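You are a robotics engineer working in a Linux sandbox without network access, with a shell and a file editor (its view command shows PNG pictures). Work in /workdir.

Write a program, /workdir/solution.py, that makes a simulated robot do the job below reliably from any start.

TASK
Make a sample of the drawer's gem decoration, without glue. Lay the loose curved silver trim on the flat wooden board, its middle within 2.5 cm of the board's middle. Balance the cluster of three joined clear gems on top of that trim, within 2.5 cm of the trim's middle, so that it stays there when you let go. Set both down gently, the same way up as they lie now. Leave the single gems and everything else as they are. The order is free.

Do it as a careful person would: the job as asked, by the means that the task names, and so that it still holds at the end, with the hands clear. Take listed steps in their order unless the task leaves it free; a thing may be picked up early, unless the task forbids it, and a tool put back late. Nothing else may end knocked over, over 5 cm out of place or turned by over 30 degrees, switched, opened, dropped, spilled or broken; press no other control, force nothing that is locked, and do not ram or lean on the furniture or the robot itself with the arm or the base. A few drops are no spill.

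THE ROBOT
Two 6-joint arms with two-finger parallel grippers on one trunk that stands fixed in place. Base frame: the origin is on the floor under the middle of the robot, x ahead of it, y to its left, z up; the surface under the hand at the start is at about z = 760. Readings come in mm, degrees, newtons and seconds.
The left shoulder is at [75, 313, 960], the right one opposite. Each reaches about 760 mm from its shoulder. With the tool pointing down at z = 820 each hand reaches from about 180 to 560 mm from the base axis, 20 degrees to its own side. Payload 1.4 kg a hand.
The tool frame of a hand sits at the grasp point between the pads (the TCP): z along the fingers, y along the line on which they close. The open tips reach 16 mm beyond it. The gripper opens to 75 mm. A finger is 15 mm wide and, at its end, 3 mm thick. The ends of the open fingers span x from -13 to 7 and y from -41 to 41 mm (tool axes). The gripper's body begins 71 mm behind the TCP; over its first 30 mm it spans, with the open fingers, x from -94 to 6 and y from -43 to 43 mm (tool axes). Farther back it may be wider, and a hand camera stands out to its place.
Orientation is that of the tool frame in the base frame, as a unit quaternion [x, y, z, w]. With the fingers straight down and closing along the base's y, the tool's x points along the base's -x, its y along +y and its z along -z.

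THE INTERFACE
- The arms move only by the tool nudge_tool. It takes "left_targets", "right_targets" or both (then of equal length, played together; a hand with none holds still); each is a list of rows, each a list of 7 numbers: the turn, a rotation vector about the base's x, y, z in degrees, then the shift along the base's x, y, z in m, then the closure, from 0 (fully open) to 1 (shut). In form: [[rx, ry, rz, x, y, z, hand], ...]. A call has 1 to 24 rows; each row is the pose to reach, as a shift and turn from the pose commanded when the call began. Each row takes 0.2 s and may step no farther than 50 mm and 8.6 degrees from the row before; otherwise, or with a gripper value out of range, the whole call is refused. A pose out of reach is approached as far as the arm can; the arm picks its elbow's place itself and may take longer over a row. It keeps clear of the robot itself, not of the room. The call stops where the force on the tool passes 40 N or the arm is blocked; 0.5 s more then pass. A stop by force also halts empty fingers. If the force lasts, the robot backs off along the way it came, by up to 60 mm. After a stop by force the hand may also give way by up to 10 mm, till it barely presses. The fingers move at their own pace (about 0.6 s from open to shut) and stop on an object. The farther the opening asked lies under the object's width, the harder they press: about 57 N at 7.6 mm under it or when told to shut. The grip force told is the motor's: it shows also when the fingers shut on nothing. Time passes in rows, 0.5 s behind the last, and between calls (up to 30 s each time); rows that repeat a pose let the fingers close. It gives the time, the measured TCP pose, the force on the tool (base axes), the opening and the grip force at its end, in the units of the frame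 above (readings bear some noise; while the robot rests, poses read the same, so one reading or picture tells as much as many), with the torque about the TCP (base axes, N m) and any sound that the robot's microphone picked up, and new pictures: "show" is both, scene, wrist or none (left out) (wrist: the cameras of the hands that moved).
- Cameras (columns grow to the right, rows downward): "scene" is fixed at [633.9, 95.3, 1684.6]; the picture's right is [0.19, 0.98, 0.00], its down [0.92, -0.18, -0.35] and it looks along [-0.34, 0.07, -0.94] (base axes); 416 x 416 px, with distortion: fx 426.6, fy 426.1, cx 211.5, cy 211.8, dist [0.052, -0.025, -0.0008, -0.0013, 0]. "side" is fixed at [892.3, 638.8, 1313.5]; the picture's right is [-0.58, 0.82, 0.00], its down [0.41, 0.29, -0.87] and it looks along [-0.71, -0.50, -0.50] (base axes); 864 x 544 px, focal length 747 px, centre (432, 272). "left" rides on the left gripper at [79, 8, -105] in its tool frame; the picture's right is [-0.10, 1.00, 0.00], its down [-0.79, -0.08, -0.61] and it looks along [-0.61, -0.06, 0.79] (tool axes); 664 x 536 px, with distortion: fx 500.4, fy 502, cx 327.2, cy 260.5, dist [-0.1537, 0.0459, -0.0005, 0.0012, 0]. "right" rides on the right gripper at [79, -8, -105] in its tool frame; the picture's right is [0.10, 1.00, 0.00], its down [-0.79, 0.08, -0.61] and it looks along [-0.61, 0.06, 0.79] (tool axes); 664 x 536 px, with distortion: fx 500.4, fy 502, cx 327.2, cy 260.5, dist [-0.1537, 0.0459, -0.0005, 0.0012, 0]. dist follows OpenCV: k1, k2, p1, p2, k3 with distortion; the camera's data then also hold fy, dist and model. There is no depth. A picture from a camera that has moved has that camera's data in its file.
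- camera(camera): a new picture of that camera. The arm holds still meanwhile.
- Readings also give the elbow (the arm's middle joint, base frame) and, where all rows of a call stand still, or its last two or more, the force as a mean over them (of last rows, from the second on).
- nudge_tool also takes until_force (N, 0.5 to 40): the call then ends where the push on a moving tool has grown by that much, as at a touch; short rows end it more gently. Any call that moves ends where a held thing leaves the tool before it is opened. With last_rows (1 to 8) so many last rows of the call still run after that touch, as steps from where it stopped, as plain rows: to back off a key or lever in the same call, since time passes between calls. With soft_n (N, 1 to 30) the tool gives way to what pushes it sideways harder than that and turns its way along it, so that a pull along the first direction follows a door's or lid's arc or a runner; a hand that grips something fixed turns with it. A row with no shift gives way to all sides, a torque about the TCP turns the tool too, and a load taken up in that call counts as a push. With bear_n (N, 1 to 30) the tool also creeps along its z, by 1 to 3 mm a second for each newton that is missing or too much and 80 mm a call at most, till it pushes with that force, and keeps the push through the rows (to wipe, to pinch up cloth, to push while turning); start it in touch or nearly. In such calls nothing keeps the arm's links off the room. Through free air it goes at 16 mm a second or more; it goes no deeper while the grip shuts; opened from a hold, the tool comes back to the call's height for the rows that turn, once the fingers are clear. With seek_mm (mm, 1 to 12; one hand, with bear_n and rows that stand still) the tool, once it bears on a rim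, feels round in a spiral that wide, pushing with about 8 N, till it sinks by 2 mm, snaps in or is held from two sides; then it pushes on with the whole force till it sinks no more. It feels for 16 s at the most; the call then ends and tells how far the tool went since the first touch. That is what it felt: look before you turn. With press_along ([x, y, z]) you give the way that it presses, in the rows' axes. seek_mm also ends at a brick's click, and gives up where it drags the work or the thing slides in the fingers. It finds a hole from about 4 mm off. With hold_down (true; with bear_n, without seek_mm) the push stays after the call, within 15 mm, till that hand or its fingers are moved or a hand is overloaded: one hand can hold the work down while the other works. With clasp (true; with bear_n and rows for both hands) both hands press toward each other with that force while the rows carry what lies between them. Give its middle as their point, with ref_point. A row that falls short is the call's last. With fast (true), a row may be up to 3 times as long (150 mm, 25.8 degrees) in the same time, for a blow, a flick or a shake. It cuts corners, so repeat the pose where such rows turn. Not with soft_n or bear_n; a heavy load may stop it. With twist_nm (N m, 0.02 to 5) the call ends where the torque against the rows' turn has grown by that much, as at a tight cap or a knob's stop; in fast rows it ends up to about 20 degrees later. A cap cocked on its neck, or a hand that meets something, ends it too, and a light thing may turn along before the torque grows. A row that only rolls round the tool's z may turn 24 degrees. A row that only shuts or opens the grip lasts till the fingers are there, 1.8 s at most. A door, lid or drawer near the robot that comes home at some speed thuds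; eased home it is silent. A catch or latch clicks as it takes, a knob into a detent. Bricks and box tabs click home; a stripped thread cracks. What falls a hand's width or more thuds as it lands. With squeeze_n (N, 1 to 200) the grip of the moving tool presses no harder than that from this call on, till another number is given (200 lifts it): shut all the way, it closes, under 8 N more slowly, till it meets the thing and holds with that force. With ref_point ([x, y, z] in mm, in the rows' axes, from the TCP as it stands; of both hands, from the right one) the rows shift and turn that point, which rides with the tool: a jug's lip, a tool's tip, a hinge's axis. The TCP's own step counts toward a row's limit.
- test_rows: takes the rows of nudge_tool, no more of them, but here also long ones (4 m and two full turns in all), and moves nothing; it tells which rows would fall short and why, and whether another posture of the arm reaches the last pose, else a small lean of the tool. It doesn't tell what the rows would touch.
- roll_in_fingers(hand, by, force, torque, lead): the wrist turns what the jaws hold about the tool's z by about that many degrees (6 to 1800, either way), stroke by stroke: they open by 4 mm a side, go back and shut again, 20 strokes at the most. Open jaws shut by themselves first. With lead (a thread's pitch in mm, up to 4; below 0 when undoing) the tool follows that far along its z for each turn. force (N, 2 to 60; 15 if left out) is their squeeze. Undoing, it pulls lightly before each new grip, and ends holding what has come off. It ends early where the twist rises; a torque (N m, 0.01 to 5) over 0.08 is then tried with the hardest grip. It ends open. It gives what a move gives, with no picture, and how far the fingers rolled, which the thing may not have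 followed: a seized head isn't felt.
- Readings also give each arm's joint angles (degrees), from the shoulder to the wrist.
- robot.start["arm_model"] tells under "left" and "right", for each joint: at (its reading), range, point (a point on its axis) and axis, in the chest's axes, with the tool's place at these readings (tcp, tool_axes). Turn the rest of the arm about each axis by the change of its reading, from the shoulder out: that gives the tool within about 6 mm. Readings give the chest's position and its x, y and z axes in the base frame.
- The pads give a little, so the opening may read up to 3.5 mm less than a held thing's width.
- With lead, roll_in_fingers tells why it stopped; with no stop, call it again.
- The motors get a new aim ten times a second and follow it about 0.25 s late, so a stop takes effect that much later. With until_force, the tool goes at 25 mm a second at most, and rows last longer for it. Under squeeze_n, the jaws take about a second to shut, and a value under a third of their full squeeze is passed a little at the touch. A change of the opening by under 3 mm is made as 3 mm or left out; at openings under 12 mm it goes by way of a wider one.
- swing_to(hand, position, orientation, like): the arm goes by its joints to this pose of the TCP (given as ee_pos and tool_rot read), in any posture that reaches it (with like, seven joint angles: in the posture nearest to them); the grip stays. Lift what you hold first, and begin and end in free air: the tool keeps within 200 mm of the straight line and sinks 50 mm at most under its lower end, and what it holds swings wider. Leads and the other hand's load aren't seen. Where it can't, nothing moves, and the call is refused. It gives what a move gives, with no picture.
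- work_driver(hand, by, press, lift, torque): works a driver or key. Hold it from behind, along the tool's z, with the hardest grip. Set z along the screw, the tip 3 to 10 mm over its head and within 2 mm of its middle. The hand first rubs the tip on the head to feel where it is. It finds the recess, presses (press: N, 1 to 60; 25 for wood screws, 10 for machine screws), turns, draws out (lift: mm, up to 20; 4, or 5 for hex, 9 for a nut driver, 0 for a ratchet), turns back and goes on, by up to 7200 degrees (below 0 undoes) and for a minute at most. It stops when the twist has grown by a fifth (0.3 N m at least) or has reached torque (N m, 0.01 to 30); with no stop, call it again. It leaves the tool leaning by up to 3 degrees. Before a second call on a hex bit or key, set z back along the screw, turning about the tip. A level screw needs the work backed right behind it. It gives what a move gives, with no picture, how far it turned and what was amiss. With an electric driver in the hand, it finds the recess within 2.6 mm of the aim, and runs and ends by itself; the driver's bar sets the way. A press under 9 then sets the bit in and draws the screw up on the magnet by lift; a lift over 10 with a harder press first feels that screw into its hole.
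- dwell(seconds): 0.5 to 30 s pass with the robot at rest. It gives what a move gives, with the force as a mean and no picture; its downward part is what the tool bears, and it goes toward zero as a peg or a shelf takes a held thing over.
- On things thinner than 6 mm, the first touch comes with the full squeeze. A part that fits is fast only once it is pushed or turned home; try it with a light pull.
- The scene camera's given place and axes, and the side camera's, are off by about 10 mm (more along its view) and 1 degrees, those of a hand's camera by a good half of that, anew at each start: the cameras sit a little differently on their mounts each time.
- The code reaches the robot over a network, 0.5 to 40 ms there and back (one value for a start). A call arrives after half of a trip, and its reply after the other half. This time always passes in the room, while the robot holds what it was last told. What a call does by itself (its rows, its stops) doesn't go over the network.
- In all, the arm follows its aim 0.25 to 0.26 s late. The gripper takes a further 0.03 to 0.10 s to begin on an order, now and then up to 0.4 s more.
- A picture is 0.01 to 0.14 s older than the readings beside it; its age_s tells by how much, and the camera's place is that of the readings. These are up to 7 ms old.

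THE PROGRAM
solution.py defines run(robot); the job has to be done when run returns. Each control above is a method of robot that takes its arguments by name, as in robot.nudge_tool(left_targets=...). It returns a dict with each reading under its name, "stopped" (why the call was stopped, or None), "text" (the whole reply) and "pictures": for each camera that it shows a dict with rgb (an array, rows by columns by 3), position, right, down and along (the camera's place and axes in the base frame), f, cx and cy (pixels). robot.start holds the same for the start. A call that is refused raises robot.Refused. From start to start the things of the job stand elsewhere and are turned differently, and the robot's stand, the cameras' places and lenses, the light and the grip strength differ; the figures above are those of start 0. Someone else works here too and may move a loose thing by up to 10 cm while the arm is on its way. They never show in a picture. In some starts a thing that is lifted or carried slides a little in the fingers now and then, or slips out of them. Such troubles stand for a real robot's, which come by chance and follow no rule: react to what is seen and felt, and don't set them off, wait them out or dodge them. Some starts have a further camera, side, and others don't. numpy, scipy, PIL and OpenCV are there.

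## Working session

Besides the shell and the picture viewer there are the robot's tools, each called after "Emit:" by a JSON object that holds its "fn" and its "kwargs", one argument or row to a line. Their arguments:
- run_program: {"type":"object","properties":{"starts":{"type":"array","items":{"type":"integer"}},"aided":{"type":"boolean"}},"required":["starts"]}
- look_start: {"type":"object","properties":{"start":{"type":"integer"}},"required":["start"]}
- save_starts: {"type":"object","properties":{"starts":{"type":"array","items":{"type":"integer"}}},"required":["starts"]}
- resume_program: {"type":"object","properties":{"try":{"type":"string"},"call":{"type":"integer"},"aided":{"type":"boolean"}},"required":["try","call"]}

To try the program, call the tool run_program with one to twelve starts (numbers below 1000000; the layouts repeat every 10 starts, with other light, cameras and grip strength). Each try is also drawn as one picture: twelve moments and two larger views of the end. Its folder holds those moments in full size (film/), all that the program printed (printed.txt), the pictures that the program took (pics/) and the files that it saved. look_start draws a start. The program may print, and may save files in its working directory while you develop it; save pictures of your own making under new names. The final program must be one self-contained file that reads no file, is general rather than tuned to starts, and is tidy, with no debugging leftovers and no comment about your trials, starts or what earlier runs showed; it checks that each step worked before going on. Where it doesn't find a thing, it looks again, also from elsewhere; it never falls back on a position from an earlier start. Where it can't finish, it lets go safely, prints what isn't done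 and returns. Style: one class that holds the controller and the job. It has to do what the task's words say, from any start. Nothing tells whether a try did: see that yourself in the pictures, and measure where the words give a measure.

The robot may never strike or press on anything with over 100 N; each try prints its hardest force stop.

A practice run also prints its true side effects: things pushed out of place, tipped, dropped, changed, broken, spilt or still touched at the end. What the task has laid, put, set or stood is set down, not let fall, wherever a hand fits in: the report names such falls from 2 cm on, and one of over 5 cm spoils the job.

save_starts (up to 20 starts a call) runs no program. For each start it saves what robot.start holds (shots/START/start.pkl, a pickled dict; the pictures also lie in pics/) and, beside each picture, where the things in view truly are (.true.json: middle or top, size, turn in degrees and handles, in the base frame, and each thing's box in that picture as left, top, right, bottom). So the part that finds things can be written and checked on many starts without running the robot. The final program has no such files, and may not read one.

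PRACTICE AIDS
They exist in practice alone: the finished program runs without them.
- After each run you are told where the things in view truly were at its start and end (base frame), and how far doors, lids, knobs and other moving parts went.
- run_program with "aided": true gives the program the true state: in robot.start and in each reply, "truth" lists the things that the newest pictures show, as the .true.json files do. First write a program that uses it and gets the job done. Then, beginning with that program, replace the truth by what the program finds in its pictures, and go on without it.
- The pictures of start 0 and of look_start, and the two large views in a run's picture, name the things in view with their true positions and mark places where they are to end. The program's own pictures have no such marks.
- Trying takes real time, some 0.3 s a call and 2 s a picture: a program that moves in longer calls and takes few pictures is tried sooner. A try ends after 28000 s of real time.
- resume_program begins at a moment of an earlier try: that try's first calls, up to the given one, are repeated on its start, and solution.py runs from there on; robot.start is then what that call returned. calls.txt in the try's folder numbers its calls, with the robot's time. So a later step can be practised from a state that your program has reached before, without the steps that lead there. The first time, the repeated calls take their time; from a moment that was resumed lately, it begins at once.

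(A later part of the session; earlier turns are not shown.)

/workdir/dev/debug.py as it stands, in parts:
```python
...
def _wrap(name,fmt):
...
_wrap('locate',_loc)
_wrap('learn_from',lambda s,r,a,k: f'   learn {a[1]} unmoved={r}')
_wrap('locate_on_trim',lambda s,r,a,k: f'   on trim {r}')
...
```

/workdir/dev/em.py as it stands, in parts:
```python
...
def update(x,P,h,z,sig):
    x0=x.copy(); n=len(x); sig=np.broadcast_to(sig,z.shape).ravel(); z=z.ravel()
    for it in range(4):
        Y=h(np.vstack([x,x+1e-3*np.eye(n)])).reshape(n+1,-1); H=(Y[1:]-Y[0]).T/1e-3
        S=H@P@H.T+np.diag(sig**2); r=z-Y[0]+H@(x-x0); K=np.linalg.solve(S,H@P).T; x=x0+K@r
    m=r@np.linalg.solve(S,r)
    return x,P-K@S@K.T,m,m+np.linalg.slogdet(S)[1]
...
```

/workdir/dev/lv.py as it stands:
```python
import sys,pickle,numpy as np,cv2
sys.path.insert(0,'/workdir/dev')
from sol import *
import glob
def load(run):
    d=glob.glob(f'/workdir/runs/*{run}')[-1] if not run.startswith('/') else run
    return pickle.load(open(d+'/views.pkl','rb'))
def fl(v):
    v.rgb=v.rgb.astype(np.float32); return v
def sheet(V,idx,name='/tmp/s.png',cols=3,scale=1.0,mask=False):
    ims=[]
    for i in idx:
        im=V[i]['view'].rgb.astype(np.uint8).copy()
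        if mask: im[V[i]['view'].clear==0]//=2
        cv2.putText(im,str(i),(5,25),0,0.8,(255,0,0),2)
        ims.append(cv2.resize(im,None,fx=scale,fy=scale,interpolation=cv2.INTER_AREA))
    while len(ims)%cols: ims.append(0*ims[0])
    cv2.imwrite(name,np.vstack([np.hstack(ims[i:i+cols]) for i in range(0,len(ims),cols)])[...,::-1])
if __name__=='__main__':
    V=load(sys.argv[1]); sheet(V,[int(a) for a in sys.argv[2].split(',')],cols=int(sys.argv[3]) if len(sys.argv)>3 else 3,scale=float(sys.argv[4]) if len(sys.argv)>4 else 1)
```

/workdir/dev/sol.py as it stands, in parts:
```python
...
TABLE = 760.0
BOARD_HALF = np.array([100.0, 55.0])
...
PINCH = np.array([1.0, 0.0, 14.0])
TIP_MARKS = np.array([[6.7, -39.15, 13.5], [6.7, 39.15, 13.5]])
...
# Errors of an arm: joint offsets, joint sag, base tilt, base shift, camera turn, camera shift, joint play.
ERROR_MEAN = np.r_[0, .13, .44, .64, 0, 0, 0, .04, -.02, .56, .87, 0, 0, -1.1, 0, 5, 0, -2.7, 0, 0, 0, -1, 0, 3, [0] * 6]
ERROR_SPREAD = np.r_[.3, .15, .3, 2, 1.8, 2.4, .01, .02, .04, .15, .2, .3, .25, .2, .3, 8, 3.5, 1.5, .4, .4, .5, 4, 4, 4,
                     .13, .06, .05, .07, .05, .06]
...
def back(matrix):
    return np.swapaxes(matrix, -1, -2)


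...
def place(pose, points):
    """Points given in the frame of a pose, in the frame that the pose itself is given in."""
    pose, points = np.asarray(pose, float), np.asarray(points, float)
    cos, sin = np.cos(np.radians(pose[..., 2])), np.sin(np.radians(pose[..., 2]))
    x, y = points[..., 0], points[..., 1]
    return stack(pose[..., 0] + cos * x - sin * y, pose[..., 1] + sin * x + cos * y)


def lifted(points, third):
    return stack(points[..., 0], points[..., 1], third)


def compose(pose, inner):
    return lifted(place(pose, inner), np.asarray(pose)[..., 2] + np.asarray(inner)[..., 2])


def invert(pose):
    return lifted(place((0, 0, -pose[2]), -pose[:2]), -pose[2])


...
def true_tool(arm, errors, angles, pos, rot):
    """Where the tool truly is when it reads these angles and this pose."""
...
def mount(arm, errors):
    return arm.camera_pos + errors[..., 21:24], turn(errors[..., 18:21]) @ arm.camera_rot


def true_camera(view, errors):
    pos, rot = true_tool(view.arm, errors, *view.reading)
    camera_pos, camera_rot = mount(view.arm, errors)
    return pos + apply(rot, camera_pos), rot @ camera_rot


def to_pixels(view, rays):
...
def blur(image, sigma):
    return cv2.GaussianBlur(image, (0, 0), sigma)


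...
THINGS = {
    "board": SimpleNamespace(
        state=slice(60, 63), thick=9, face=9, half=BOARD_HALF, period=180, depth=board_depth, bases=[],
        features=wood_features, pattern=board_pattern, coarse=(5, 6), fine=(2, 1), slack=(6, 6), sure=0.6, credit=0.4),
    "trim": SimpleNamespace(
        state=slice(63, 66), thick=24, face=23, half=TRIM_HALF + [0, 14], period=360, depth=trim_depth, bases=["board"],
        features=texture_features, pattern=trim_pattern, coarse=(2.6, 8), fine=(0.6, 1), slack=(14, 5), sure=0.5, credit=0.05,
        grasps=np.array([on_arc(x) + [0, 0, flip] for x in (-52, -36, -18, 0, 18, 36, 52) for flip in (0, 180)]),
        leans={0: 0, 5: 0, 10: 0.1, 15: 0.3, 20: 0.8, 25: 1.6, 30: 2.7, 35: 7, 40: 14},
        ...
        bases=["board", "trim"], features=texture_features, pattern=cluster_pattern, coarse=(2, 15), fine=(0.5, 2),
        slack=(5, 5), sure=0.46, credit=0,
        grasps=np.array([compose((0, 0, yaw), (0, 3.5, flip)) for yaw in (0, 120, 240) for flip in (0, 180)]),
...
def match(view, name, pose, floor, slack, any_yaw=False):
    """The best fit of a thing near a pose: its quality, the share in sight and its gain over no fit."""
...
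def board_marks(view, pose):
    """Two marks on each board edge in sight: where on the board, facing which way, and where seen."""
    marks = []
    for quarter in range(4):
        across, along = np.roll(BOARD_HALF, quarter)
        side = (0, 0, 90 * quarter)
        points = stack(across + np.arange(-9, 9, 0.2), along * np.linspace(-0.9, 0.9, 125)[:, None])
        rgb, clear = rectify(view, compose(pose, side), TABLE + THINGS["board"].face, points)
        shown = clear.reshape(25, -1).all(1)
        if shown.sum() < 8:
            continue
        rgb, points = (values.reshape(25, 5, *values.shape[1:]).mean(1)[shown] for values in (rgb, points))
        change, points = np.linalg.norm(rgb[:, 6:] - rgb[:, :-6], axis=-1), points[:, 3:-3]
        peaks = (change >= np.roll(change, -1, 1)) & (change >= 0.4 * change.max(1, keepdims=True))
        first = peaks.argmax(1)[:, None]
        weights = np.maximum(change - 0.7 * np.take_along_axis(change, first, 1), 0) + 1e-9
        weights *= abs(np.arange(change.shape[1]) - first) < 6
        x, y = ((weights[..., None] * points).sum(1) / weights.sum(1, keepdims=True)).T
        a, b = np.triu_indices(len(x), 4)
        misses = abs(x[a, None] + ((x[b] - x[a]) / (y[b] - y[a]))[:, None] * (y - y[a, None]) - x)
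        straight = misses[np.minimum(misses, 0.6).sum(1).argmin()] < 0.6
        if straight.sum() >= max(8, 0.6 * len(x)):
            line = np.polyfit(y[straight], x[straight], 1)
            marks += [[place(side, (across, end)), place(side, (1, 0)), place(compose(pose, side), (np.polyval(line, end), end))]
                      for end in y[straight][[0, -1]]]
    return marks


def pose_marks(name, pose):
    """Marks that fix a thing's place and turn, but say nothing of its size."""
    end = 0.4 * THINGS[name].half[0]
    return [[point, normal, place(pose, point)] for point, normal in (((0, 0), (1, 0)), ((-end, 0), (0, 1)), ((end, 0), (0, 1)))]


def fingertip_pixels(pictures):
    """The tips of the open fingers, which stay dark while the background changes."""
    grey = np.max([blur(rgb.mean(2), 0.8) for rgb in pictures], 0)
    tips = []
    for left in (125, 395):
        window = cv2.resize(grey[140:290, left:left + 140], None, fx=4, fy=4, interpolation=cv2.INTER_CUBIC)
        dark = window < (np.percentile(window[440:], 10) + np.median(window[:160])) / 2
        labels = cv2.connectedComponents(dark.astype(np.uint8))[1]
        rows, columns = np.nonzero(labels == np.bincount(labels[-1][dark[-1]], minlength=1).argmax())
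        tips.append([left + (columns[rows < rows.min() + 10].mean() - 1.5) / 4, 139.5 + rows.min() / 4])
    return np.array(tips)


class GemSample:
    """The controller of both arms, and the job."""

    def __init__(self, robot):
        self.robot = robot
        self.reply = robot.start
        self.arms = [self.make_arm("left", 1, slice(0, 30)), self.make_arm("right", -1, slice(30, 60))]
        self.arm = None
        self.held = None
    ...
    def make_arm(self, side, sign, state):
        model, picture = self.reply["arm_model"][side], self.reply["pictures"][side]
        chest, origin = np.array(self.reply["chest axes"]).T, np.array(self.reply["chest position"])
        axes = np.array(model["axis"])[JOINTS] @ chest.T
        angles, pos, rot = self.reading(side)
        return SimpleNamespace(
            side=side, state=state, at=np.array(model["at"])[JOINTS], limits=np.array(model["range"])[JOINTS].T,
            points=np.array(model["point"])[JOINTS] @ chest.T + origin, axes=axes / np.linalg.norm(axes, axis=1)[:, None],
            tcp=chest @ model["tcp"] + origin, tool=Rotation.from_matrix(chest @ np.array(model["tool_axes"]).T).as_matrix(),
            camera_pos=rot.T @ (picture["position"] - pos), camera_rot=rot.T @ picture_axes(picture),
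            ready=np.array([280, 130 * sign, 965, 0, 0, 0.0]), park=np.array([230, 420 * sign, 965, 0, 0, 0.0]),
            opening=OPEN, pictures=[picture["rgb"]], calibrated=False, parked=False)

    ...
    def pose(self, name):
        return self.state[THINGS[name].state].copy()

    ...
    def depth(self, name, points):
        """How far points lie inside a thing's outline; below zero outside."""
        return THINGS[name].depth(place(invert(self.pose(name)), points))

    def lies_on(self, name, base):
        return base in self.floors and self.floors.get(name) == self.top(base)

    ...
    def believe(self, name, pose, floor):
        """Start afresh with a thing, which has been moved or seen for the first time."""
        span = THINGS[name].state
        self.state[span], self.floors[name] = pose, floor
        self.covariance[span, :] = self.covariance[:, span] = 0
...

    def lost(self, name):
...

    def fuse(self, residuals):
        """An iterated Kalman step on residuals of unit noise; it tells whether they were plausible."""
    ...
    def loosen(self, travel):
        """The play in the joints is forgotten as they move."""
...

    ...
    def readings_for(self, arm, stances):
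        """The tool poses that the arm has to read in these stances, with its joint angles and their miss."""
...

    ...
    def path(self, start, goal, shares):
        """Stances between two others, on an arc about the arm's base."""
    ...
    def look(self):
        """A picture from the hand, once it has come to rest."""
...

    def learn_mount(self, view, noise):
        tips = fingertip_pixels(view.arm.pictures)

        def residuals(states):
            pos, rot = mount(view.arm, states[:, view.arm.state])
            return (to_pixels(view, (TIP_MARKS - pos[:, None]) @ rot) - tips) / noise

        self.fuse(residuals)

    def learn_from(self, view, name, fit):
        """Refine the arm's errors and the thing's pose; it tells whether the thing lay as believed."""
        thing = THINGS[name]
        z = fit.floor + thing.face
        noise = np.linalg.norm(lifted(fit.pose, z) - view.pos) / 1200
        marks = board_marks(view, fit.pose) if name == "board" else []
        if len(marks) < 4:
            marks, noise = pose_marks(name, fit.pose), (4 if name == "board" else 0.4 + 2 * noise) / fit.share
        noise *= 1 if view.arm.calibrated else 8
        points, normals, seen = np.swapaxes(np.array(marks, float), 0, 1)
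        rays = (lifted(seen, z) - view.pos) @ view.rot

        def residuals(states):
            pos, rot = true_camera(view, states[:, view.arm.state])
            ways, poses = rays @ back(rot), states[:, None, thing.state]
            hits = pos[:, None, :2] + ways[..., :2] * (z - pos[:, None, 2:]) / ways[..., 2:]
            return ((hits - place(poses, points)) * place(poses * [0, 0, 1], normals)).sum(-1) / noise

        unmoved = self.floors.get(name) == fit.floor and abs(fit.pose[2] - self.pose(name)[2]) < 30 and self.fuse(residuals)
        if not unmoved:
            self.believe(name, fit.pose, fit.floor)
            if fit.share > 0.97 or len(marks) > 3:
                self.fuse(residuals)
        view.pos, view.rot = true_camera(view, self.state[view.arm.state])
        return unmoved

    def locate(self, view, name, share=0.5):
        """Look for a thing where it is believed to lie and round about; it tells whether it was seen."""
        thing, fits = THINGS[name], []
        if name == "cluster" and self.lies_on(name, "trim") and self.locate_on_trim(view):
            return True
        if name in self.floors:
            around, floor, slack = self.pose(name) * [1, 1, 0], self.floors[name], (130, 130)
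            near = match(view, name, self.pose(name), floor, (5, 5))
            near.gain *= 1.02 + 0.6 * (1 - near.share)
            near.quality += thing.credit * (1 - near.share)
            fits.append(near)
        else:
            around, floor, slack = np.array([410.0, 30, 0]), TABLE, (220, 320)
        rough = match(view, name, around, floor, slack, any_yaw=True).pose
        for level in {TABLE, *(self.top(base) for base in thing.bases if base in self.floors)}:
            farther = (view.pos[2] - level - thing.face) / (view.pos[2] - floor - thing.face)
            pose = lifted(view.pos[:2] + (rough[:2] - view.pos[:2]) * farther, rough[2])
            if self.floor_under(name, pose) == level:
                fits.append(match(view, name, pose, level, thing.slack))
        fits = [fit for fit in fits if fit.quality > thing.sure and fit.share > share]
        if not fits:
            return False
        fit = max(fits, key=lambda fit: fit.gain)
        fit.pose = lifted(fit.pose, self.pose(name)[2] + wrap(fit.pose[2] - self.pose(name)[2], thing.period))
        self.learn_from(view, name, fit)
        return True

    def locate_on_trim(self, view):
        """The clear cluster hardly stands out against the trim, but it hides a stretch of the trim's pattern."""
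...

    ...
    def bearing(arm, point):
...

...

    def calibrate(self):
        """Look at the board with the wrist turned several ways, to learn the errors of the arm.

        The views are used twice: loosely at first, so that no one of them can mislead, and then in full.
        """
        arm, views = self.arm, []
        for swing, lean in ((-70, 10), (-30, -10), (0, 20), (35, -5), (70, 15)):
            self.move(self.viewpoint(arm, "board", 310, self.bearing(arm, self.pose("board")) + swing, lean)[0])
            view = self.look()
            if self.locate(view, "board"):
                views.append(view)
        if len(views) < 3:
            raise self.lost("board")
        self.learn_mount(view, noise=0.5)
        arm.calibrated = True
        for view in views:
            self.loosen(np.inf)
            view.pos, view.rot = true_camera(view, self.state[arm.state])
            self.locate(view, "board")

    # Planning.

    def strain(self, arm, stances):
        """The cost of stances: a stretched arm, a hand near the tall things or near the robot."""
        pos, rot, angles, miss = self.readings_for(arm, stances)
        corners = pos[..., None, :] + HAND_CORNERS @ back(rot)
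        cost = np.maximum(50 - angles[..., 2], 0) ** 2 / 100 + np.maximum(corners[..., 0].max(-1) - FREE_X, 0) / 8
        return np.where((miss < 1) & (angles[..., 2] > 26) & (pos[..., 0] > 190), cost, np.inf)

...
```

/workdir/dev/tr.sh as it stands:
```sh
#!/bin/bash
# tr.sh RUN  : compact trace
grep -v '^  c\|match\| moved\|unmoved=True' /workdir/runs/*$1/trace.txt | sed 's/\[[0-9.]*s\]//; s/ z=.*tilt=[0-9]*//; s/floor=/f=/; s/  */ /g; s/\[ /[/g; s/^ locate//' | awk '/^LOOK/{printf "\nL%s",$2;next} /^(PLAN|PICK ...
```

```bash
cd /workdir && cat > /tmp/c2.py <<'E'
import sys; sys.path.insert(0,'/workdir/dev')
from lv import *
from scipy.optimize import least_squares
np.set_printoptions(precision=1,suppress=True,linewidth=200)
V=load('013_start48')
C={2:[(97,77),(372,95),(119,177)],3:[(127,21),(368,142),(293,222)],4:[(77,104),(211,14),(229,228)],5:[(205,179)],6:[(391,32),(146,157),(245,175)]}
truth=np.array([367,131,-91.])
corn=lifted(place(truth,np.array([(-1,-1),(-1,1),(1,-1),(1,1)])*BOARD_HALF),769)
obs=[]
for i,cs in C.items():
    v=V[i]['view']; p=to_pixels(v,(corn-v.pos)@v.rot)
    for c in cs:
        c=np.array(c)/.7; k=np.linalg.norm(p-c,axis=1).argmin(); obs.append((v,k,c)); print(i,c,p[k])
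tips=np.array([[133.4, 183.2], [468.6, 210.8]])
sp=ERROR_SPREAD[:24].copy(); sp[21:24]=12
def res(x,w=1):
    e=np.r_[x,np.zeros(6)]; r=[(x-ERROR_MEAN[:24])/sp]
    for v,k,c in obs:
        pos,rot=true_camera(v,e); r.append((to_pixels(v,(corn[k]-pos)@rot)-c)/2)
    pos,rot=mount(v.arm,e); r.append(w*(to_pixels(v,(TIP_MARKS-pos)@rot)-tips).ravel()/.5)
    return np.concatenate(r)
for w in (1,0):
    s=least_squares(res,ERROR_MEAN[:24],args=(w,)); print(s.x,'\n',s.fun[:24],'\n',s.fun[24:])
E
python3 /tmp/c2.py
```

```text
2 [138.6 110. ] [109.6  86.6]
2 [531.4 135.7] [500.2 126.9]
2 [170.  252.9] [144.7 229.5]
3 [181.4  30. ] [170.2 -12.9]
3 [525.7 202.9] [515.4 179.4]
3 [418.6 317.1] [398.9 284.4]
4 [110.  148.6] [110.4  81.7]
4 [301.4  20. ] [313.7 -37.5]
4 [327.1 325.7] [322.3 280.6]
5 [292.9 255.7] [302.2 218.7]
6 [558.6  45.7] [605.5  89.5]
6 [208.6 224.3] [229.4 226.6]
6 [350. 250.] [373.1 266.9]
[ -0.2   0.1   0.4   3.1  -2.1   2.5   0.    0.   -0.    0.6   0.8   0.   -0.   -1.1  -0.2  12.8  -4.5  -2.5  -0.3   0.5  -0.1 -14.6   7.8  18.9] 
 [-0.6 -0.1  0.   1.2 -1.2  1.   0.  -0.4  0.   0.  -0.2  0.  -0.  -0.2 -0.6  1.  -1.3  0.2 -0.8  1.2 -0.1 -1.1  0.7  1.3] 
 [ 0.1 -1.  -0.6  0.7  1.2 -0.   0.8 -0.1  1.3 -0.3 -1.  -0.5 -1.1 -0.2 -1.1  0.4  0.1 -0.5 -0.5  0.3  0.3  0.8 -1.2  1.1  2.3 -1.2  0.1  0.1 -0.  -0.1]
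[ -0.2   0.1   0.5   3.1  -2.1   2.3   0.    0.   -0.    0.6   0.8   0.   -0.   -1.1  -0.2  13.4  -3.9  -2.6  -0.4   0.4   0.1 -14.2   7.7  17.9] 
 [-0.6 -0.   0.   1.3 -1.2  1.   0.  -0.2  0.  -0.  -0.2  0.  -0.1 -0.2 -0.6  1.1 -1.1  0.1 -1.   1.   0.1 -1.1  0.6  1.2] 
 [ 0.1 -1.  -0.7  0.8  1.2 -0.1  0.8 -0.1  1.1 -0.3 -1.  -0.5 -1.  -0.2 -1.   0.4  0.1 -0.5 -0.5  0.3  0.3  0.7 -1.   1.2  2.4 -1.3  0.  -0.  -0.  -0. ]
```

```bash
cd /workdir && python3 - <<'E'
s=open('dev/sol.py').read()
def rep(a,b,n=1):
    global s
    assert s.count(a)==n,(a,s.count(a)); s=s.replace(a,b)
def between(a,b,new):
    global s
    i=s.index(a); j=s.index(b,i); s=s[:i]+new+s[j:]
rep("5, 0, -2.7, 0, 0, 0, -1, 0, 3, [0] * 6]","5, 0, -2.7, [0] * 12]")
rep(".4, .4, .5, 4, 4, 4,",".45, .45, .55, 4.5, 4.5, 9,")
rep("return arm.camera_pos + errors[..., 21:24], turn","return arm.camera_pos + errors[..., 21:24] @ arm.camera_rot.T, turn")
between("def fingertip_pixels","class GemSample",'''def fingertip_pixels(pictures, expected):
    """The tips of the open fingers, which stay dark while the background changes."""
    grey = np.max([blur(rgb.mean(2), 0.8) for rgb in pictures], 0)
    tips = []
    for left, top in expected.astype(int) - 80:
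        window = cv2.resize(grey[top:top + 160, left:left + 160], None, fx=4, fy=4, interpolation=cv2.INTER_CUBIC)
        dark = window < (np.percentile(window[520:], 10) + np.median(window[:160])) / 2
        labels = cv2.connectedComponents(dark.astype(np.uint8))[1]
        rows, columns = np.nonzero(labels == np.bincount(labels[-1][dark[-1]], minlength=1).argmax())
        tips.append([left + (columns[rows < rows.min() + 10].mean() - 1.5) / 4, top - 0.5 + rows.min() / 4])
    return np.array(tips)


''')
between("    def learn_mount","    def locate(self",'''    def learn_mount(self, view, noise):
        def pixels(states):
            pos, rot = mount(view.arm, states[..., view.arm.state])
            return to_pixels(view, (TIP_MARKS - pos[..., None, :]) @ rot)

        tips = fingertip_pixels(view.arm.pictures, pixels(0 * self.state))
        return self.fuse(lambda states: (pixels(states) - tips) / noise)

    def learn_marks(self, view, name, floor, marks, noise):
        """Refine the arm's errors and a thing's pose; it tells whether the marks lay as believed."""
        thing = THINGS[name]
        z = floor + thing.face
        points, normals, seen = np.swapaxes(np.array(marks, float), 0, 1)
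        rays = (lifted(seen, z) - view.pos) @ view.rot

        def residuals(states):
            pos, rot = true_camera(view, states[:, view.arm.state])
            ways, poses = rays @ back(rot), states[:, None, thing.state]
            hits = pos[:, None, :2] + ways[..., :2] * (z - pos[:, None, 2:]) / ways[..., 2:]
            return ((hits - place(poses, points)) * place(poses * [0, 0, 1], normals)).sum(-1) / noise

        plausible = self.fuse(residuals)
        if plausible:
            view.pos, view.rot = true_camera(view, self.state[view.arm.state])
        return plausible

    def learn_from(self, view, name, fit):
        """Take in a fit; where it contradicts the belief, the thing has been moved."""
        noise = np.linalg.norm(lifted(fit.pose, fit.floor) - view.pos) / 1200
        marks = board_marks(view, fit.pose) if name == "board" and view.arm.calibrated else []
        if not marks:
            marks = pose_marks(name, fit.pose)
            noise = (THINGS[name].noise + 2 * noise if view.arm.calibrated else 8) / fit.share
        alike = self.floors.get(name) == fit.floor and abs(fit.pose[2] - self.pose(name)[2]) < 30
        if not (alike and self.learn_marks(view, name, fit.floor, marks, noise)):
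            self.believe(name, fit.pose, fit.floor)
            if fit.share > 0.97 or name == "board":
                self.learn_marks(view, name, fit.floor, marks, noise)

''')
rep('''            marks += [[place(side, (across, end)), place(side, (1, 0)), place(compose(pose, side), (np.polyval(line, end), end))]
                      for end in y[straight][[0, -1]]]
    return marks
''','''            marks += [[place(side, (across, end)), place(side, (1, 0)), place(compose(pose, side), (np.polyval(line, end), end))]
                      for end in y[straight][[0, -1]]]
    return marks if len(marks) > 2 else []
''')
rep('''    """Two marks on each board edge in sight: where on the board, facing which way, and where seen."""''','''    """Two marks on each board edge, if several show: where on the board, facing which way, and where seen."""''')
rep("sure=0.6, credit=0.4),","sure=0.6, credit=0.4,\n        noise=3.5),")
rep("sure=0.5, credit=0.05,","sure=0.5, credit=0.05,\n        noise=0.4,")
rep("sure=0.46, credit=0,","sure=0.46, credit=0, noise=0.4,")
between("    def calibrate","    # Planning.",'''    def calibrate(self):
        """Look at the board with the wrist turned several ways, to learn the errors of the arm.

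        The views count by the board's outline at first, and then by its edges, loosely and at last in full.
        """
        arm, views = self.arm, []
        for swing, lean in ((-70, 10), (-30, -10), (0, 20), (35, -5), (70, 15)):
            self.move(self.viewpoint(arm, "board", 310, self.bearing(arm, self.pose("board")) + swing, lean)[0])
            view = self.look()
            if self.locate(view, "board"):
                views.append(view)
        self.learn_mount(view, noise=0.5)
        loose = self.covariance.copy()
        for noise in (3, 2, 0.27):
            agreeing = 0
            if noise > 1:
                self.covariance = loose.copy()
            for view in views:
                self.loosen(np.inf)
                view.pos, view.rot = true_camera(view, self.state[arm.state])
                marks = board_marks(view, match(view, "board", self.pose("board"), TABLE, (12, 12)).pose)
                agreeing += bool(marks) and self.learn_marks(view, "board", TABLE, marks, noise)
        arm.calibrated = agreeing >= 3
        if not arm.calibrated:
            self.covariance = loose
            raise self.lost("board")

''')
open('dev/sol.py','w').write(s)
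d=open('dev/debug.py').read()
d=d.replace("_wrap('learn_from',lambda s,r,a,k: f'   learn {a[1]} unmoved={r}')","_wrap('learn_marks',lambda s,r,a,k: f'   learn {a[1]} n={len(a[3])} noise={a[4]:.1f} unmoved={r}')\n_wrap('learn_mount',lambda s,r,a,k: f'   mount unmoved={r}')\n_wrap('believe',lambda s,r,a,k: f'   believe {a[0]}')")
open('dev/debug.py','w').write(d)
E
cat > dev/tcal.py <<'E'
# offline calibration test on stored views, with the prior mean thrown off
import sys; sys.path.insert(0,'/workdir/dev')
from lv import *
import sol,time,json
cv2.setNumThreads(1); np.set_printoptions(precision=1,suppress=True,linewidth=200)
def sets(d):
    L=[l for l in open(d+'/trace.txt') if l.startswith(('LOOK','CALIB'))]; out=[]
    for i,l in enumerate(L):
        if l.startswith('CALIB'): out.append([int(x.split()[1]) for x in L[i-5:i]])
    return out
class Fake(GemSample):
    def __init__(s,V,idx,d,rng,k):
        s.todo=[V[i] for i in idx]; a=SimpleNamespace(**vars(V[idx[0]]['view'].arm)); s.arm=a; s.arms=[a]
        a.calibrated=False; a.pictures=[cv2.imread(d+f'/pics/000_{a.side}.png')[...,::-1]]
        s.floors={}; s.unsure=set(); s.held=None
        s.state=np.r_[ERROR_MEAN,ERROR_MEAN,np.zeros(9)]; s.covariance=np.diag(np.r_[ERROR_SPREAD,ERROR_SPREAD,np.ones(9)]**2)
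        e=np.zeros(30); j=[3,4,5,18,19,20,21,22,23]; e[j]=rng.normal(size=9)*ERROR_SPREAD[j]*k; s.state[a.state]+=e
        s.believe('board',V[idx[0]]['state'][60:63]+rng.normal(size=3)*[10,10,2],TABLE); s.log=[]
    def move(s,*a): s.loosen(50)
    def viewpoint(s,*a): return [None]
    def reading(s,side): return s.cur.reading
    def width(s): return 75.
    def send(s,*a,**k):
        s.cur=v=s.todo.pop(0)['view']
        s.reply={'pictures':{s.arm.side:dict(rgb=v.rgb,f=v.focal[0],fy=v.focal[1],cx=v.centre[0],cy=v.centre[1],dist=v.dist)}}
    def learn_marks(s,v,n,f,m,noise):
        r=super().learn_marks(v,n,f,m,noise); s.log.append(str(len(m)) if r else 'X'); return r
    def learn_mount(s,v,noise):
        r=super().learn_mount(v,noise); s.log.append('m' if r else 'M'); return r
runs=sorted(sum([glob.glob('/workdir/runs/'+p) for p in sys.argv[3:]],[])); N=int(sys.argv[1]); K=float(sys.argv[2])
for d in runs:
    V=load(d)
    for idx in sets(d):
        ref=None; out=[]
        for t in range(N):
            g=Fake(V,idx,d,np.random.default_rng(t+100*idx[0]+int(d[-2:])*7),K*(t>0))
            try: g.calibrate()
            except RuntimeError: pass
            # where the hand is believed to be, relative to the board, in a fixed low reading
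            if ref is None: ref=g.readings_for(g.arm,np.r_[g.pose('board')[:2],790,g.bearing(g.arm,g.pose('board')),10,0])
            pos,rot=true_tool(g.arm,g.state[g.arm.state],ref[2],ref[0],ref[1]); p=pos+rot@PINCH
            out.append(('' if g.arm.calibrated else 'FAIL ')+''.join(g.log)+' '+str(np.r_[p[:2]-g.pose('board')[:2],p[2]-790]))
            if t==0: e0=g.state[g.arm.state][[3,4,5,21,22,23]]
        print(d[-11:],g.arm.side[0],e0,' | '.join(out),flush=True)
E
(python3 dev/tcal.py 3 1.0 '013_start4*' > /tmp/cal1.txt 2>&1 &  python3 dev/tcal.py 3 1.0 '013_start[235]*' '011_start3[15]' > /tmp/cal2.txt 2>&1; wait); cat /tmp/cal1.txt /tmp/cal2.txt
```

```text
013_start41 l [-0.8 -2.4 -1.3 -3.8  1.7 -4.2] m33333m868888688886888 [ 0.  -0.1 -0.2] | m33333m888888688886888 [ 0.  -0.  -0.3] | m33333m868888688886888 [ 0.  -0.1 -0.1]
013_start41 r [ 1.5 -0.8 -0.9  1.6  2.5 -2.2] m33333m688886888888888 [-0.1 -0.2 -0.5] | m33333m688888888888688 [ 0.1 -0.3 -0.6] | m33333m886888888888888 [ 0.1 -0.2 -0.8]
013_start42 l [-1.6  0.3 -0.2 -4.5  0.8  6.7] m33333m688886888888888 [ 0.2 -0.1 -0.2] | m33333m688886888868888 [ 0.2 -0.2 -0.3] | m33333m888888888888888 [ 0.1 -0.1 -0.1]
013_start43 l [ 1.6 -0.3 -1.5 -1.   0.7  3.5] m33333m886888868888888 [-0.2  0.1 -0.2] | m33333m886888868888888 [-0.2  0.1 -0.3] | m33333m886888888888888 [-0.2  0.1 -0.3]
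013_start43 r [-2.1 -1.1  2.   0.6 -1.4  8.4] m33333m686666666868668 [-0.1  0.  -0.2] | m33333m686686866866866 [-0.3  0.3 -0.2] | m33333m686666866868666 [-0.5  0.3 -0.2]
013_start45 l [ 3.2 -0.2 -1.3  2.5  1.1  2.2] m33333m888888888888888 [-0.1  0.5 -1.1] | m33333m688888888888888 [-0.1  0.6 -1.1] | m33333m888888888888888 [-0.1  0.6 -1.2]
013_start45 r [-1.4 -0.5 -3.7 -5.3 -2.3  4.1] m33333m886888868888888 [-0.1 -0.1 -0.1] | m3333m888888888868 [-0.3  0.  -0.1] | m33333m888888888888688 [-0.3 -0.2 -0.4]
013_start46 r [-0.2 -0.7 -1.6  3.2  5.8  7.8] m33333m688686888868888 [-0.1 -0.1 -0.1] | m33333m688886888868888 [ 0.  -0.2 -0.1] | m33333m688886888868888 [-0.2  0.  -0.2]
013_start47 l [ 2.1 -0.2  1.9 -5.7 -2.7 -2.7] m33333m6888888888X8888 [-0.1  0.3 -0.5] | m33333m6888888888X8888 [-0.   0.3 -0.6] | m33333m8888888888X8888 [-0.1  0.2 -0.5]
013_start48 r [ 3.1 -2.4  2.5  5.7  0.2 24.4] m33333m668688686886868 [-0.3 -0.2 -1.3] | m33333m668688686886868 [-0.3 -0.2 -1.2] | FAIL m33333m466686644X64XXX [-17.7  -8.8  12.9]
013_start48 l [-0.5 -0.7 -2.6 -4.7 -6.6  4.1] m33333m886868868688686 [-0.   0.1 -0. ] | m33333m886868868688686 [ 0.  -0.2 -0.1] | m33333m886868868688686 [-0.   0.  -0.1]
013_start49 l [ 2.8 -1.1  1.8 -4.2 -0.6  8.1] m33333m886868868688686 [-0.2  0.3 -1. ] | m33333m886868868688686 [-0.1  0.5 -1. ] | m33333m886868868688686 [-0.1  0.4 -1. ]
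013_start49 r [-2.4  2.5 -3.4 -1.6  6.4 -3. ] m33333m888686866868668 [ 0.3  0.1 -1.3] | m33333m888686886868668 [ 0.3  0.1 -1.3] | m3333m888868866866 [ 0.4  0.1 -0.7]
011_start31 l [-0.8 -2.4 -1.4 -1.9 -1.  -7.5] m33333m886888868888688 [-0.  -0.1 -0.2] | m33333m886888868888688 [-0.1 -0.1 -0.2] | m33333m886888868888688 [-0.  -0.1 -0.2]
011_start31 r [ 1.4 -0.8 -1.   4.9  5.8  3.9] m33333m888888888888888 [-0.1 -0.2 -0.5] | m33333m888888888888888 [-0.1 -0.1 -0.3] | m33333m888888888888888 [-0.  -0.3 -0.6]
011_start35 l [ 3.2 -0.4 -1.6 -3.1 -1.1 12.5] m33333m888888888888888 [-0.1  0.6 -1.2] | m33333m888888888888888 [-0.1  0.6 -1.2] | m33333m888888888888888 [-0.1  0.5 -1.2]
011_start35 r [ -1.6  -0.5  -3.5   6.3  -0.5 -14.3] m33333m686886888868688 [-0.  -0.  -0.2] | m33333m686886868868688 [ 0.1 -0.1 -0.1] | m33333m886886868868688 [-0.1  0.  -0.1]
013_start26 r [-0.2 -0.6 -1.6 -2.9  0.2  7.4] m33333m668886688866888 [-0.1 -0.1 -0.1] | m33333m668886688866888 [-0.1 -0.1 -0.3] | m33333m668886688866888 [-0.  -0.1 -0.2]
013_start33 l [  1.6  -0.1  -0.9  -6.2  -1.8 -11.7] m33333m8868868688XX688 [-0.2  0.1 -0.3] | m33333m6868888688XX688 [-0.1  0.2 -0.3] | m33333m8868888688XX688 [-0.1  0.2 -0.5]
013_start33 r [-2.2 -1.3  1.7 -5.9  4.6  0.2] m33333m668886886666886 [-0.1  0.  -0.3] | m33333m666866868666868 [-0.2  0.2 -0.1] | m33333m666666888666686 [-0.1  0.1 -0.3]
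013_start36 r [ -0.4  -0.7  -1.4  -6.6   5.  -10.4] m33333m888888888888888 [-0.1 -0.1 -0.1] | m33333m888888888888888 [-0.  -0.1 -0.2] | m33333m888888888888888 [-0.2 -0.1 -0.2]
013_start50 l [ 0.5  2.3  1.8 -1.9 -1.6  0.8] m33333m888888888888888 [ 0.1  0.1 -0.4] | m33333m888888888888888 [ 0.   0.2 -0.4] | m33333m888888888888888 [ 0.1  0.  -0.5]
```

```bash
cd /workdir && cat > /tmp/c3.py <<'E'
import sys; sys.argv=['x','1','0','zzz']
exec(open('/workdir/dev/tcal.py').read())
np.set_printoptions(precision=2)
for d,k in (('/workdir/runs/013_start33',0),('/workdir/runs/013_start47',0)):
    V=load(d); idx=sets(d)[k]
    class F2(Fake):
        def learn_marks(s,v,n,f,m,noise):
            r=super().learn_marks(v,n,f,m,noise)
            if noise<1:
                P,N_,S=np.swapaxes(np.array(m,float),0,1); pose=s.pose('board')
                print(r,[(p.round(0).tolist(),round(float(x),2)) for p,x in zip(P,((place(invert(pose),S)-P)*N_).sum(1))])
            return r
    g=F2(V,idx,d,np.random.default_rng(0),0); g.calibrate(); print(idx)
    if d.endswith('33'): sheet(V,idx[:3],cols=3,scale=.7)
E
python3 /tmp/c3.py
```

```text
False [([100.0, -48.0], 0.3), ([100.0, 44.0], 0.23), ([87.0, 55.0], 1.98), ([0.0, 55.0], -1.74), ([-100.0, 48.0], 0.28), ([-100.0, -48.0], -0.41), ([-87.0, -55.0], 1.09), ([87.0, -55.0], 1.51)]
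False [([100.0, -48.0], -1.0), ([100.0, 48.0], -0.25), ([44.0, 55.0], 4.69), ([-73.0, 55.0], -0.04), ([-100.0, 48.0], 0.17), ([-100.0, -48.0], 0.66), ([-87.0, -55.0], -0.01), ([87.0, -55.0], 1.26)]
True [([100.0, -16.0], -0.9), ([100.0, 48.0], -0.87), ([87.0, 55.0], 1.93), ([-87.0, 55.0], 0.59), ([-100.0, 48.0], 0.68), ([-100.0, 8.0], 0.37)]
True [([100.0, -48.0], 2.18), ([100.0, 48.0], 1.41), ([87.0, 55.0], 0.68), ([-87.0, 55.0], -0.51), ([-100.0, 48.0], -0.86), ([-100.0, -48.0], -1.8), ([-36.0, -55.0], 0.67), ([87.0, -55.0], -0.59)]
True [([100.0, -48.0], -0.88), ([100.0, 48.0], -0.57), ([58.0, 55.0], -0.75), ([-87.0, 55.0], -0.38), ([-100.0, 48.0], 0.72), ([-100.0, -48.0], 1.06), ([-87.0, -55.0], 0.31), ([87.0, -55.0], 1.09)]
[2, 3, 4, 5, 6]
False [([100.0, -44.0], 0.67), ([100.0, 48.0], 0.7), ([87.0, 55.0], 4.2), ([-87.0, 55.0], 4.16), ([-100.0, 48.0], -0.9), ([-100.0, -48.0], 0.42), ([-80.0, -55.0], 2.49), ([87.0, -55.0], 2.11)]
True [([100.0, -48.0], -0.67), ([100.0, 48.0], -1.17), ([87.0, 55.0], -1.07), ([-29.0, 55.0], -1.68), ([-100.0, 40.0], 0.09), ([-100.0, -48.0], 0.05), ([-87.0, -55.0], 1.17), ([87.0, -55.0], 0.32)]
True [([100.0, -48.0], -0.68), ([100.0, 48.0], 0.54), ([87.0, 55.0], -1.9), ([-51.0, 55.0], 0.08), ([-100.0, 16.0], -0.6), ([-100.0, -48.0], 0.58), ([-87.0, -55.0], -0.29), ([87.0, -55.0], 2.83)]
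True [([100.0, -16.0], -0.24), ([100.0, 48.0], -0.13), ([87.0, 55.0], 0.6), ([-87.0, 55.0], 0.48), ([-100.0, 48.0], 0.15), ([-100.0, 4.0], 0.09), ([-73.0, -55.0], -0.86), ([73.0, -55.0], -1.01)]
True [([100.0, -48.0], -1.39), ([100.0, 48.0], -1.33), ([87.0, 55.0], -0.4), ([-87.0, 55.0], -0.27), ([-100.0, 48.0], 1.12), ([-100.0, -48.0], 1.19), ([-87.0, -55.0], 0.27), ([87.0, -55.0], 0.71)]
[2, 3, 4, 5, 6]
```

View /tmp/s.png

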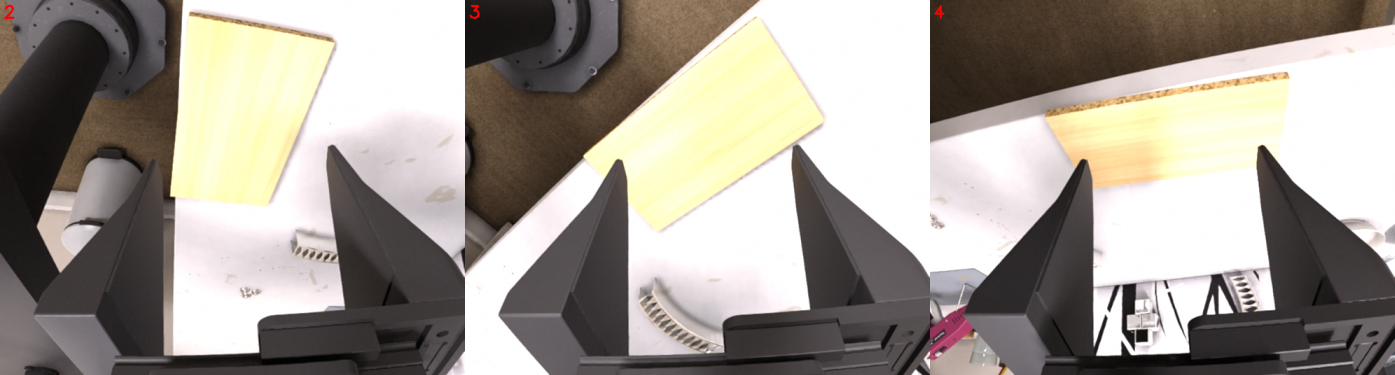

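```bash
cd /workdir && python3 - <<'E'
s=open('dev/sol.py').read()
def rep(a,b,n=1):
    global s
    assert s.count(a)==n,(a,s.count(a)); s=s.replace(a,b)
def between(a,b,new):
    global s
    i=s.index(a); j=s.index(b,i); s=s[:i]+new+s[j:]
rep('''        plausible = self.fuse(residuals)
        if plausible:
            view.pos, view.rot = true_camera(view, self.state[view.arm.state])
        return plausible
''','''        if self.fuse(residuals):
            view.pos, view.rot = true_camera(view, self.state[view.arm.state])
            return True
        worst_edge = abs(residuals(self.state[None])).argmax() // 2 * 2
        return len(marks) == 8 and self.learn_marks(view, name, floor, marks[:worst_edge] + marks[worst_edge + 2:], noise)
''')
rep('''self.viewpoint(arm, "board", 310, self.bearing(arm, self.pose("board")) + swing, lean)[0])''','''self.viewpoint(arm, "board", arm.range, self.bearing(arm, self.pose("board")) + swing, lean)[0])''')
rep('''agreeing += bool(marks) and self''','''agreeing += len(marks) > 4 and self''')
rep('''            self.covariance = loose
            raise self.lost("board")
''','''            self.covariance, arm.range = loose, arm.range + 25
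            raise self.lost("board")
        self.unsure.update(name for name in THINGS if self.lies_on(name, "board"))
''')
rep("calibrated=False, parked=False)","range=310, calibrated=False, parked=False)")
# cluster on trim: also when only believed near it
rep('''if name == "cluster" and self.lies_on(name, "trim") and self.locate_on_trim(view):''','''if name == "cluster" and "trim" in self.floors and self.depth("trim", self.pose(name)) > -40 and self.locate_on_trim(view):''')
open('dev/sol.py','w').write(s)
E
sed -i 's/a.calibrated=False;/a.calibrated=False; a.range=310;/' dev/tcal.py
(python3 dev/tcal.py 4 1.2 '013_start4[78]' '013_start33' > /tmp/cal1.txt 2>&1 &  python3 dev/tcal.py 3 1.5 '013_start4[359]' '011_start35' > /tmp/cal2.txt 2>&1; wait); cat /tmp/cal1.txt /tmp/cal2.txt; dev/tr.sh 013_start43 200 | head -40
```

```text
013_start33 l [  1.6  -0.1  -1.3  -6.1  -1.8 -11.6] m33333m88688686886868888 [-0.2  0.1 -0.3] | m33333m68688888886868688 [-0.2  0.1 -0.4] | m33333m88888886886868688 [-0.  -0.  -0.6] | m33333m6868868688668688 [-0.4 -0.1 -0.2]
013_start33 r [-2.2 -1.3  1.7 -5.9  4.6  0.2] m33333m668886886666886 [-0.1  0.  -0.3] | m33333m666886866666868 [-0.1  0.2 -0. ] | m33333m668666866866868 [-0.1  0.2 -0.2] | m33333m668666886866866 [-0.4  0.4 -0.2]
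013_start47 l [ 2.2 -0.1  2.2 -5.5 -2.8 -2.7] m33333m6888888888688888 [-0.1  0.3 -0.5] | m33333m8888888888688888 [-0.1  0.4 -0.7] | m33333m8888888888688888 [-0.2  0.3 -0.5] | m33333m8888888888688888 [-0.2  0.2 -0.6]
013_start48 r [ 3.1 -2.4  2.5  5.7  0.2 24.4] m33333m668688686886868 [-0.3 -0.2 -1.3] | m33333m668688686886868 [-0.3 -0.2 -1.2] | m33333m8668686886868 [-0.2 -0.1 -1.1] | m33333m868688686886868 [-0.3 -0.3 -1.2]
013_start48 l [-0.5 -0.7 -2.6 -4.7 -6.6  4.1] m33333m886868868688686 [-0.   0.1 -0. ] | m33333m886868866688686 [ 0.  -0.2 -0.1] | m33333m886868868688686 [-0.  -0.1 -0.1] | m33333m886868868688686 [ 0.1 -0.2 -0.2]
011_start35 l [ 3.2 -0.4 -1.6 -3.1 -1.1 12.5] m33333m888888888888888 [-0.1  0.6 -1.2] | m33333m888888888888888 [-0.1  0.6 -1.2] | m33333m888888888888888 [-0.   0.6 -1.2]
011_start35 r [ -1.6  -0.5  -3.5   6.3  -0.5 -14.3] m33333m686886888868688 [-0.  -0.  -0.2] | m33333m688886888868688 [ 0.  -0.1 -0.1] | m33333m888886868868688 [-0.1  0.  -0.2]
013_start43 l [ 1.6 -0.3 -1.5 -1.   0.7  3.5] m33333m886888868888888 [-0.2  0.1 -0.2] | m33333m886888868888688 [-0.3  0.2 -0.5] | m33333m886888868888688 [-0.3  0.2 -0.4]
013_start43 r [-2.1 -1.1  2.   0.6 -1.4  8.4] m33333m686666666868668 [-0.1  0.  -0.2] | m33333m6866866668686668 [ 0.   0.  -0.3] | m33333m686666686668666 [-0.6  0.3 -0.3]
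013_start45 l [ 3.2 -0.2 -1.3  2.5  1.1  2.2] m33333m888888888888888 [-0.1  0.5 -1.1] | m33333m688888888888888 [-0.   0.6 -1.2] | m33333m888888888888888 [-0.1  0.6 -1.2]
013_start45 r [-1.4 -0.5 -3.7 -5.3 -2.3  4.1] m33333m886888868888888 [-0.1 -0.1 -0.1] | m3333m888888688868 [-0.2  0.  -0.3] | m33333m886888868888688 [-0.4 -0.2 -0.6]
013_start49 l [ 2.8 -1.1  1.8 -4.2 -0.6  8.1] m33333m886868868688686 [-0.2  0.3 -1. ] | m33333m866868868688686 [-0.   0.4 -1. ] | m33333m886868868688686 [-0.1  0.3 -1.1]
013_start49 r [-2.4  2.5 -3.4 -1.6  6.4 -3. ] m33333m888686866868668 [ 0.3  0.1 -1.3] | m33333m688886886868668 [ 0.3  0.1 -1.2] | m3333m888868686886 [ 0.6 -0.2 -0.7]

L0 | board False pose=[0. 0. 0.] f=None  | trim False pose=[0. 0. 0.] f=None  | learn cluster unmoved=False  | cluster True pose=[434.9 -84.9 49. ] f=760.0 err=[-12.8 -11.8 3. ] 
L1 | learn board unmoved=False  | board True pose=[371.8 271.6 89. ] f=760.0 err=[-3.2 -3.4 2. ]  | learn trim unmoved=False  | trim True pose=[545.8 91.2 1. ] f=760.0 err=[6.8 0.2 1. ] REL=[3.7 -2.3 
PLAN trim left grasp=[0. 0. 0.] lean=20.0 spot=None 
L2 | board True pose=[368.2 276.3 87.7] f=760.0 err=[-6.8 1.3 0.7] 
L3 | board True pose=[368.4 275.7 87.6] f=760.0 err=[-6.6 0.7 0.6] 
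L4 | board True pose=[368.6 275.5 87.5] f=760.0 err=[-6.4 0.5 0.5] 
L5 | board True pose=[368.7 276.2 87.5] f=760.0 err=[-6.3 1.2 0.5] 
L6 | board True pose=[369.5 275.2 87.2] f=760.0 err=[-5.5 0.2 0.2]  | board True pose=[370. 276.1 87.3] f=760.0 err=[-5. 1.1 0.3]  | board True pose=[370.1 275.8 87.2] f=760.0 err=[-4.9 0.8 0.2]  | bo
CALIBRATED [-0. 0.1 0.7 1.6 -0.2 -1.5 0. 0. -0. 0.6 0.9 0. 0.1 -1.2 0. 5.3 -0. -2.9 -0.4 -0.5 -0. -2.6 -1.2 2.4] 
PLAN trim left grasp=[0. 0. 0.] lean=15.0 spot=None 
L7 | trim True pose=[535.8 91.4 0.1] f=760.0 err=[-3.2 0.4 0.1] REL=[1.4 -0.6 -0.1] 
L8 | trim False pose=[535.8 91.4 0.1] f=760.0 err=[84.7 -18.6 -0.9] REL=[88.9 -21.2 -1.1] 
 !! pick RuntimeError('the trim is not where it was seen')
L9 | board False pose=[369.7 275.4 87.2] f=760.0 err=[-5.3 0.4 0.2]  | trim False pose=[535.8 91.4 0.1] f=760.0 err=[84.7 -18.6 -0.9] REL=[88.9 -21.2 -1.1] 
L10 | board False pose=[369.7 275.4 87.2] f=760.0 err=[-5.3 0.4 0.2]  | trim False pose=[535.8 91.4 0.1] f=760.0 err=[84.7 -18.6 -0.9] REL=[88.9 -21.2 -1.1] 
L11 | board False pose=[369.7 275.4 87.2] f=760.0 err=[-5.3 0.4 0.2]  | learn trim unmoved=False  | trim True pose=[448. 110.2 1. ] f=760.0 err=[-3.1 0.2 0. ] REL=[1.5 -0.5 -0.2] 
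PLAN trim left grasp=[0. 0. 0.] lean=0.0 spot=None 
L12 | trim True pose=[446.8 109.6 1. ] f=760.0 err=[-4.3 -0.4 0. ] REL=[0.3 -1.1 -0.2] 
L13 | trim True pose=[447.6 109.6 0.5] f=760.0 err=[-3.5 -0.4 -0.5] REL=[1.1 -1. -0.8] 
PICKED True w=27.2 
L14 | inhand grasp=[0. 0. 0.] truth=(array([380. , 272.3, 84. ]), 798.0, 0) stance=[376.1 274.9 792.7 87.5 0.5 -0. ]  | board True pose=[369.9 275.4 87.2] f=760.0 err=[-5.1 0.4 0.2] 
 touched goal=[375.9 275.1 775.9 87.2 0. 0. ] off=[-0.8 -0.3 -1.2 0.1 -0.2 0.2] 
PUT 
L15 | board True pose=[369.9 275.2 87. ] f=760.0 err=[-5.1 0.2 0. ]  | trim True pose=[375.8 274. 84.3] f=769.0 err=[-4.2 -0.3 0.3] REL=[-0.4 -1. 0.3] 
PLAN cluster right grasp=[0. 3.5 0. ] lean=0.0 spot=[350. -120. 49.] 
L16 | board True pose=[371.9 274.3 87.1] f=760.0 err=[-3.1 -0.7 0.1] 
L17 | board True pose=[373.5 275. 87.1] f=760.0 err=[-1.5 0. 0.1] 
L18 | board True pose=[374.6 275. 87.2] f=760.0 err=[-0.4 -0. 0.2] 
L19 | board True pose=[374.8 275.1 87.2] f=760.0 err=[-0.2 0.1 0.2] 
L20 | board True pose=[375.7 275.9 87.3] f=760.0 err=[0.7 0.9 0.3]  | board True pose=[376.9 276.5 87.2] f=760.0 err=[1.9 1.5 0.2]  | board True pose=[376.7 276.5 87.1] f=760.0 err=[1.7 1.5 0.1]  | bo
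CALIBRATED [-0. 0.1 0.4 -2.1 -1.2 1.9 0. 0. -0. 0.6 0.8 -0. 0.1 -1.1 -0. -3.8 -0.6 -2.9 0.3 -0.3 -0.1 -3.7 1.4 7.5] 
PLAN cluster left grasp=[0. 3.5 0. ] lean=0.0 spot=None 
L21 | cluster True pose=[451.6 -72.4 46.4] f=760.0 err=[3.9 0.8 0.4] REL=[0.3 1.9 0.1] 
PICKED False w=75.0 
PLAN cluster right grasp=[0. 3.5 0. ] lean=0.0 spot=[350. -120. 46.4] 
L22 | cluster True pose=[451.6 -71.6 46.4] f=760.0 err=[3.9 1.5 0.4] REL=[0.5 1.3 0.1] 
L23 | cluster True pose=[451.8 -70.6 46.4] f=760.0 err=[4.1 2.6 0.4] REL=[0.9 0.6 0. ] 
 touched goal=[449.3 -68.2 762. 46.4 0. 0. ] off=[-0.1 0.4 -0.4 -0. 0.1 -0.1] 
PICKED True w=35.6 
```

```bash
cd /workdir && python3 dev/lv.py 013_start43 8,9,10,11 4 0.52; grep -n "match trim\|LOOK" runs/013_start43/trace.txt | sed -n '/LOOK 8/,/LOOK 12/p' | cut -c1-110
```

```text
125:LOOK 8 
126:     match trim fine fl=760 -> [533.4  87.2  -7.9] q=0.05 share=0.86
127:     match trim any fl=760 -> [447.4 114.8   0. ] q=0.46 share=0.22
128:     match trim fine fl=760 -> [448.  113.6   1. ] q=0.57 share=0.22
136:LOOK 9 
141:     match trim fine fl=760 -> [531.6  96.2  -7.9] q=0.05 share=1.00
142:     match trim any fl=760 -> [460.4 109.6   8. ] q=0.52 share=0.65
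143:     match trim fine fl=760 -> [459.1 110.7   6. ] q=0.65 share=0.64
148:LOOK 10 
153:     match trim fine fl=760 -> [531.   96.2  -7.9] q=0.09 share=1.00
154:     match trim any fl=760 -> [447.4 112.2   0. ] q=0.73 share=0.75
155:     match trim fine fl=760 -> [447.4 110.4   1. ] q=0.86 share=0.75
160:LOOK 11 
165:     match trim fine fl=760 -> [531.6  96.2  -7.9] q=0.05 share=1.00
166:     match trim any fl=760 -> [447.4 109.6   0. ] q=0.61 share=0.96
167:     match trim fine fl=760 -> [448.  110.2   1. ] q=0.70 share=0.97
174:LOOK 12 
```

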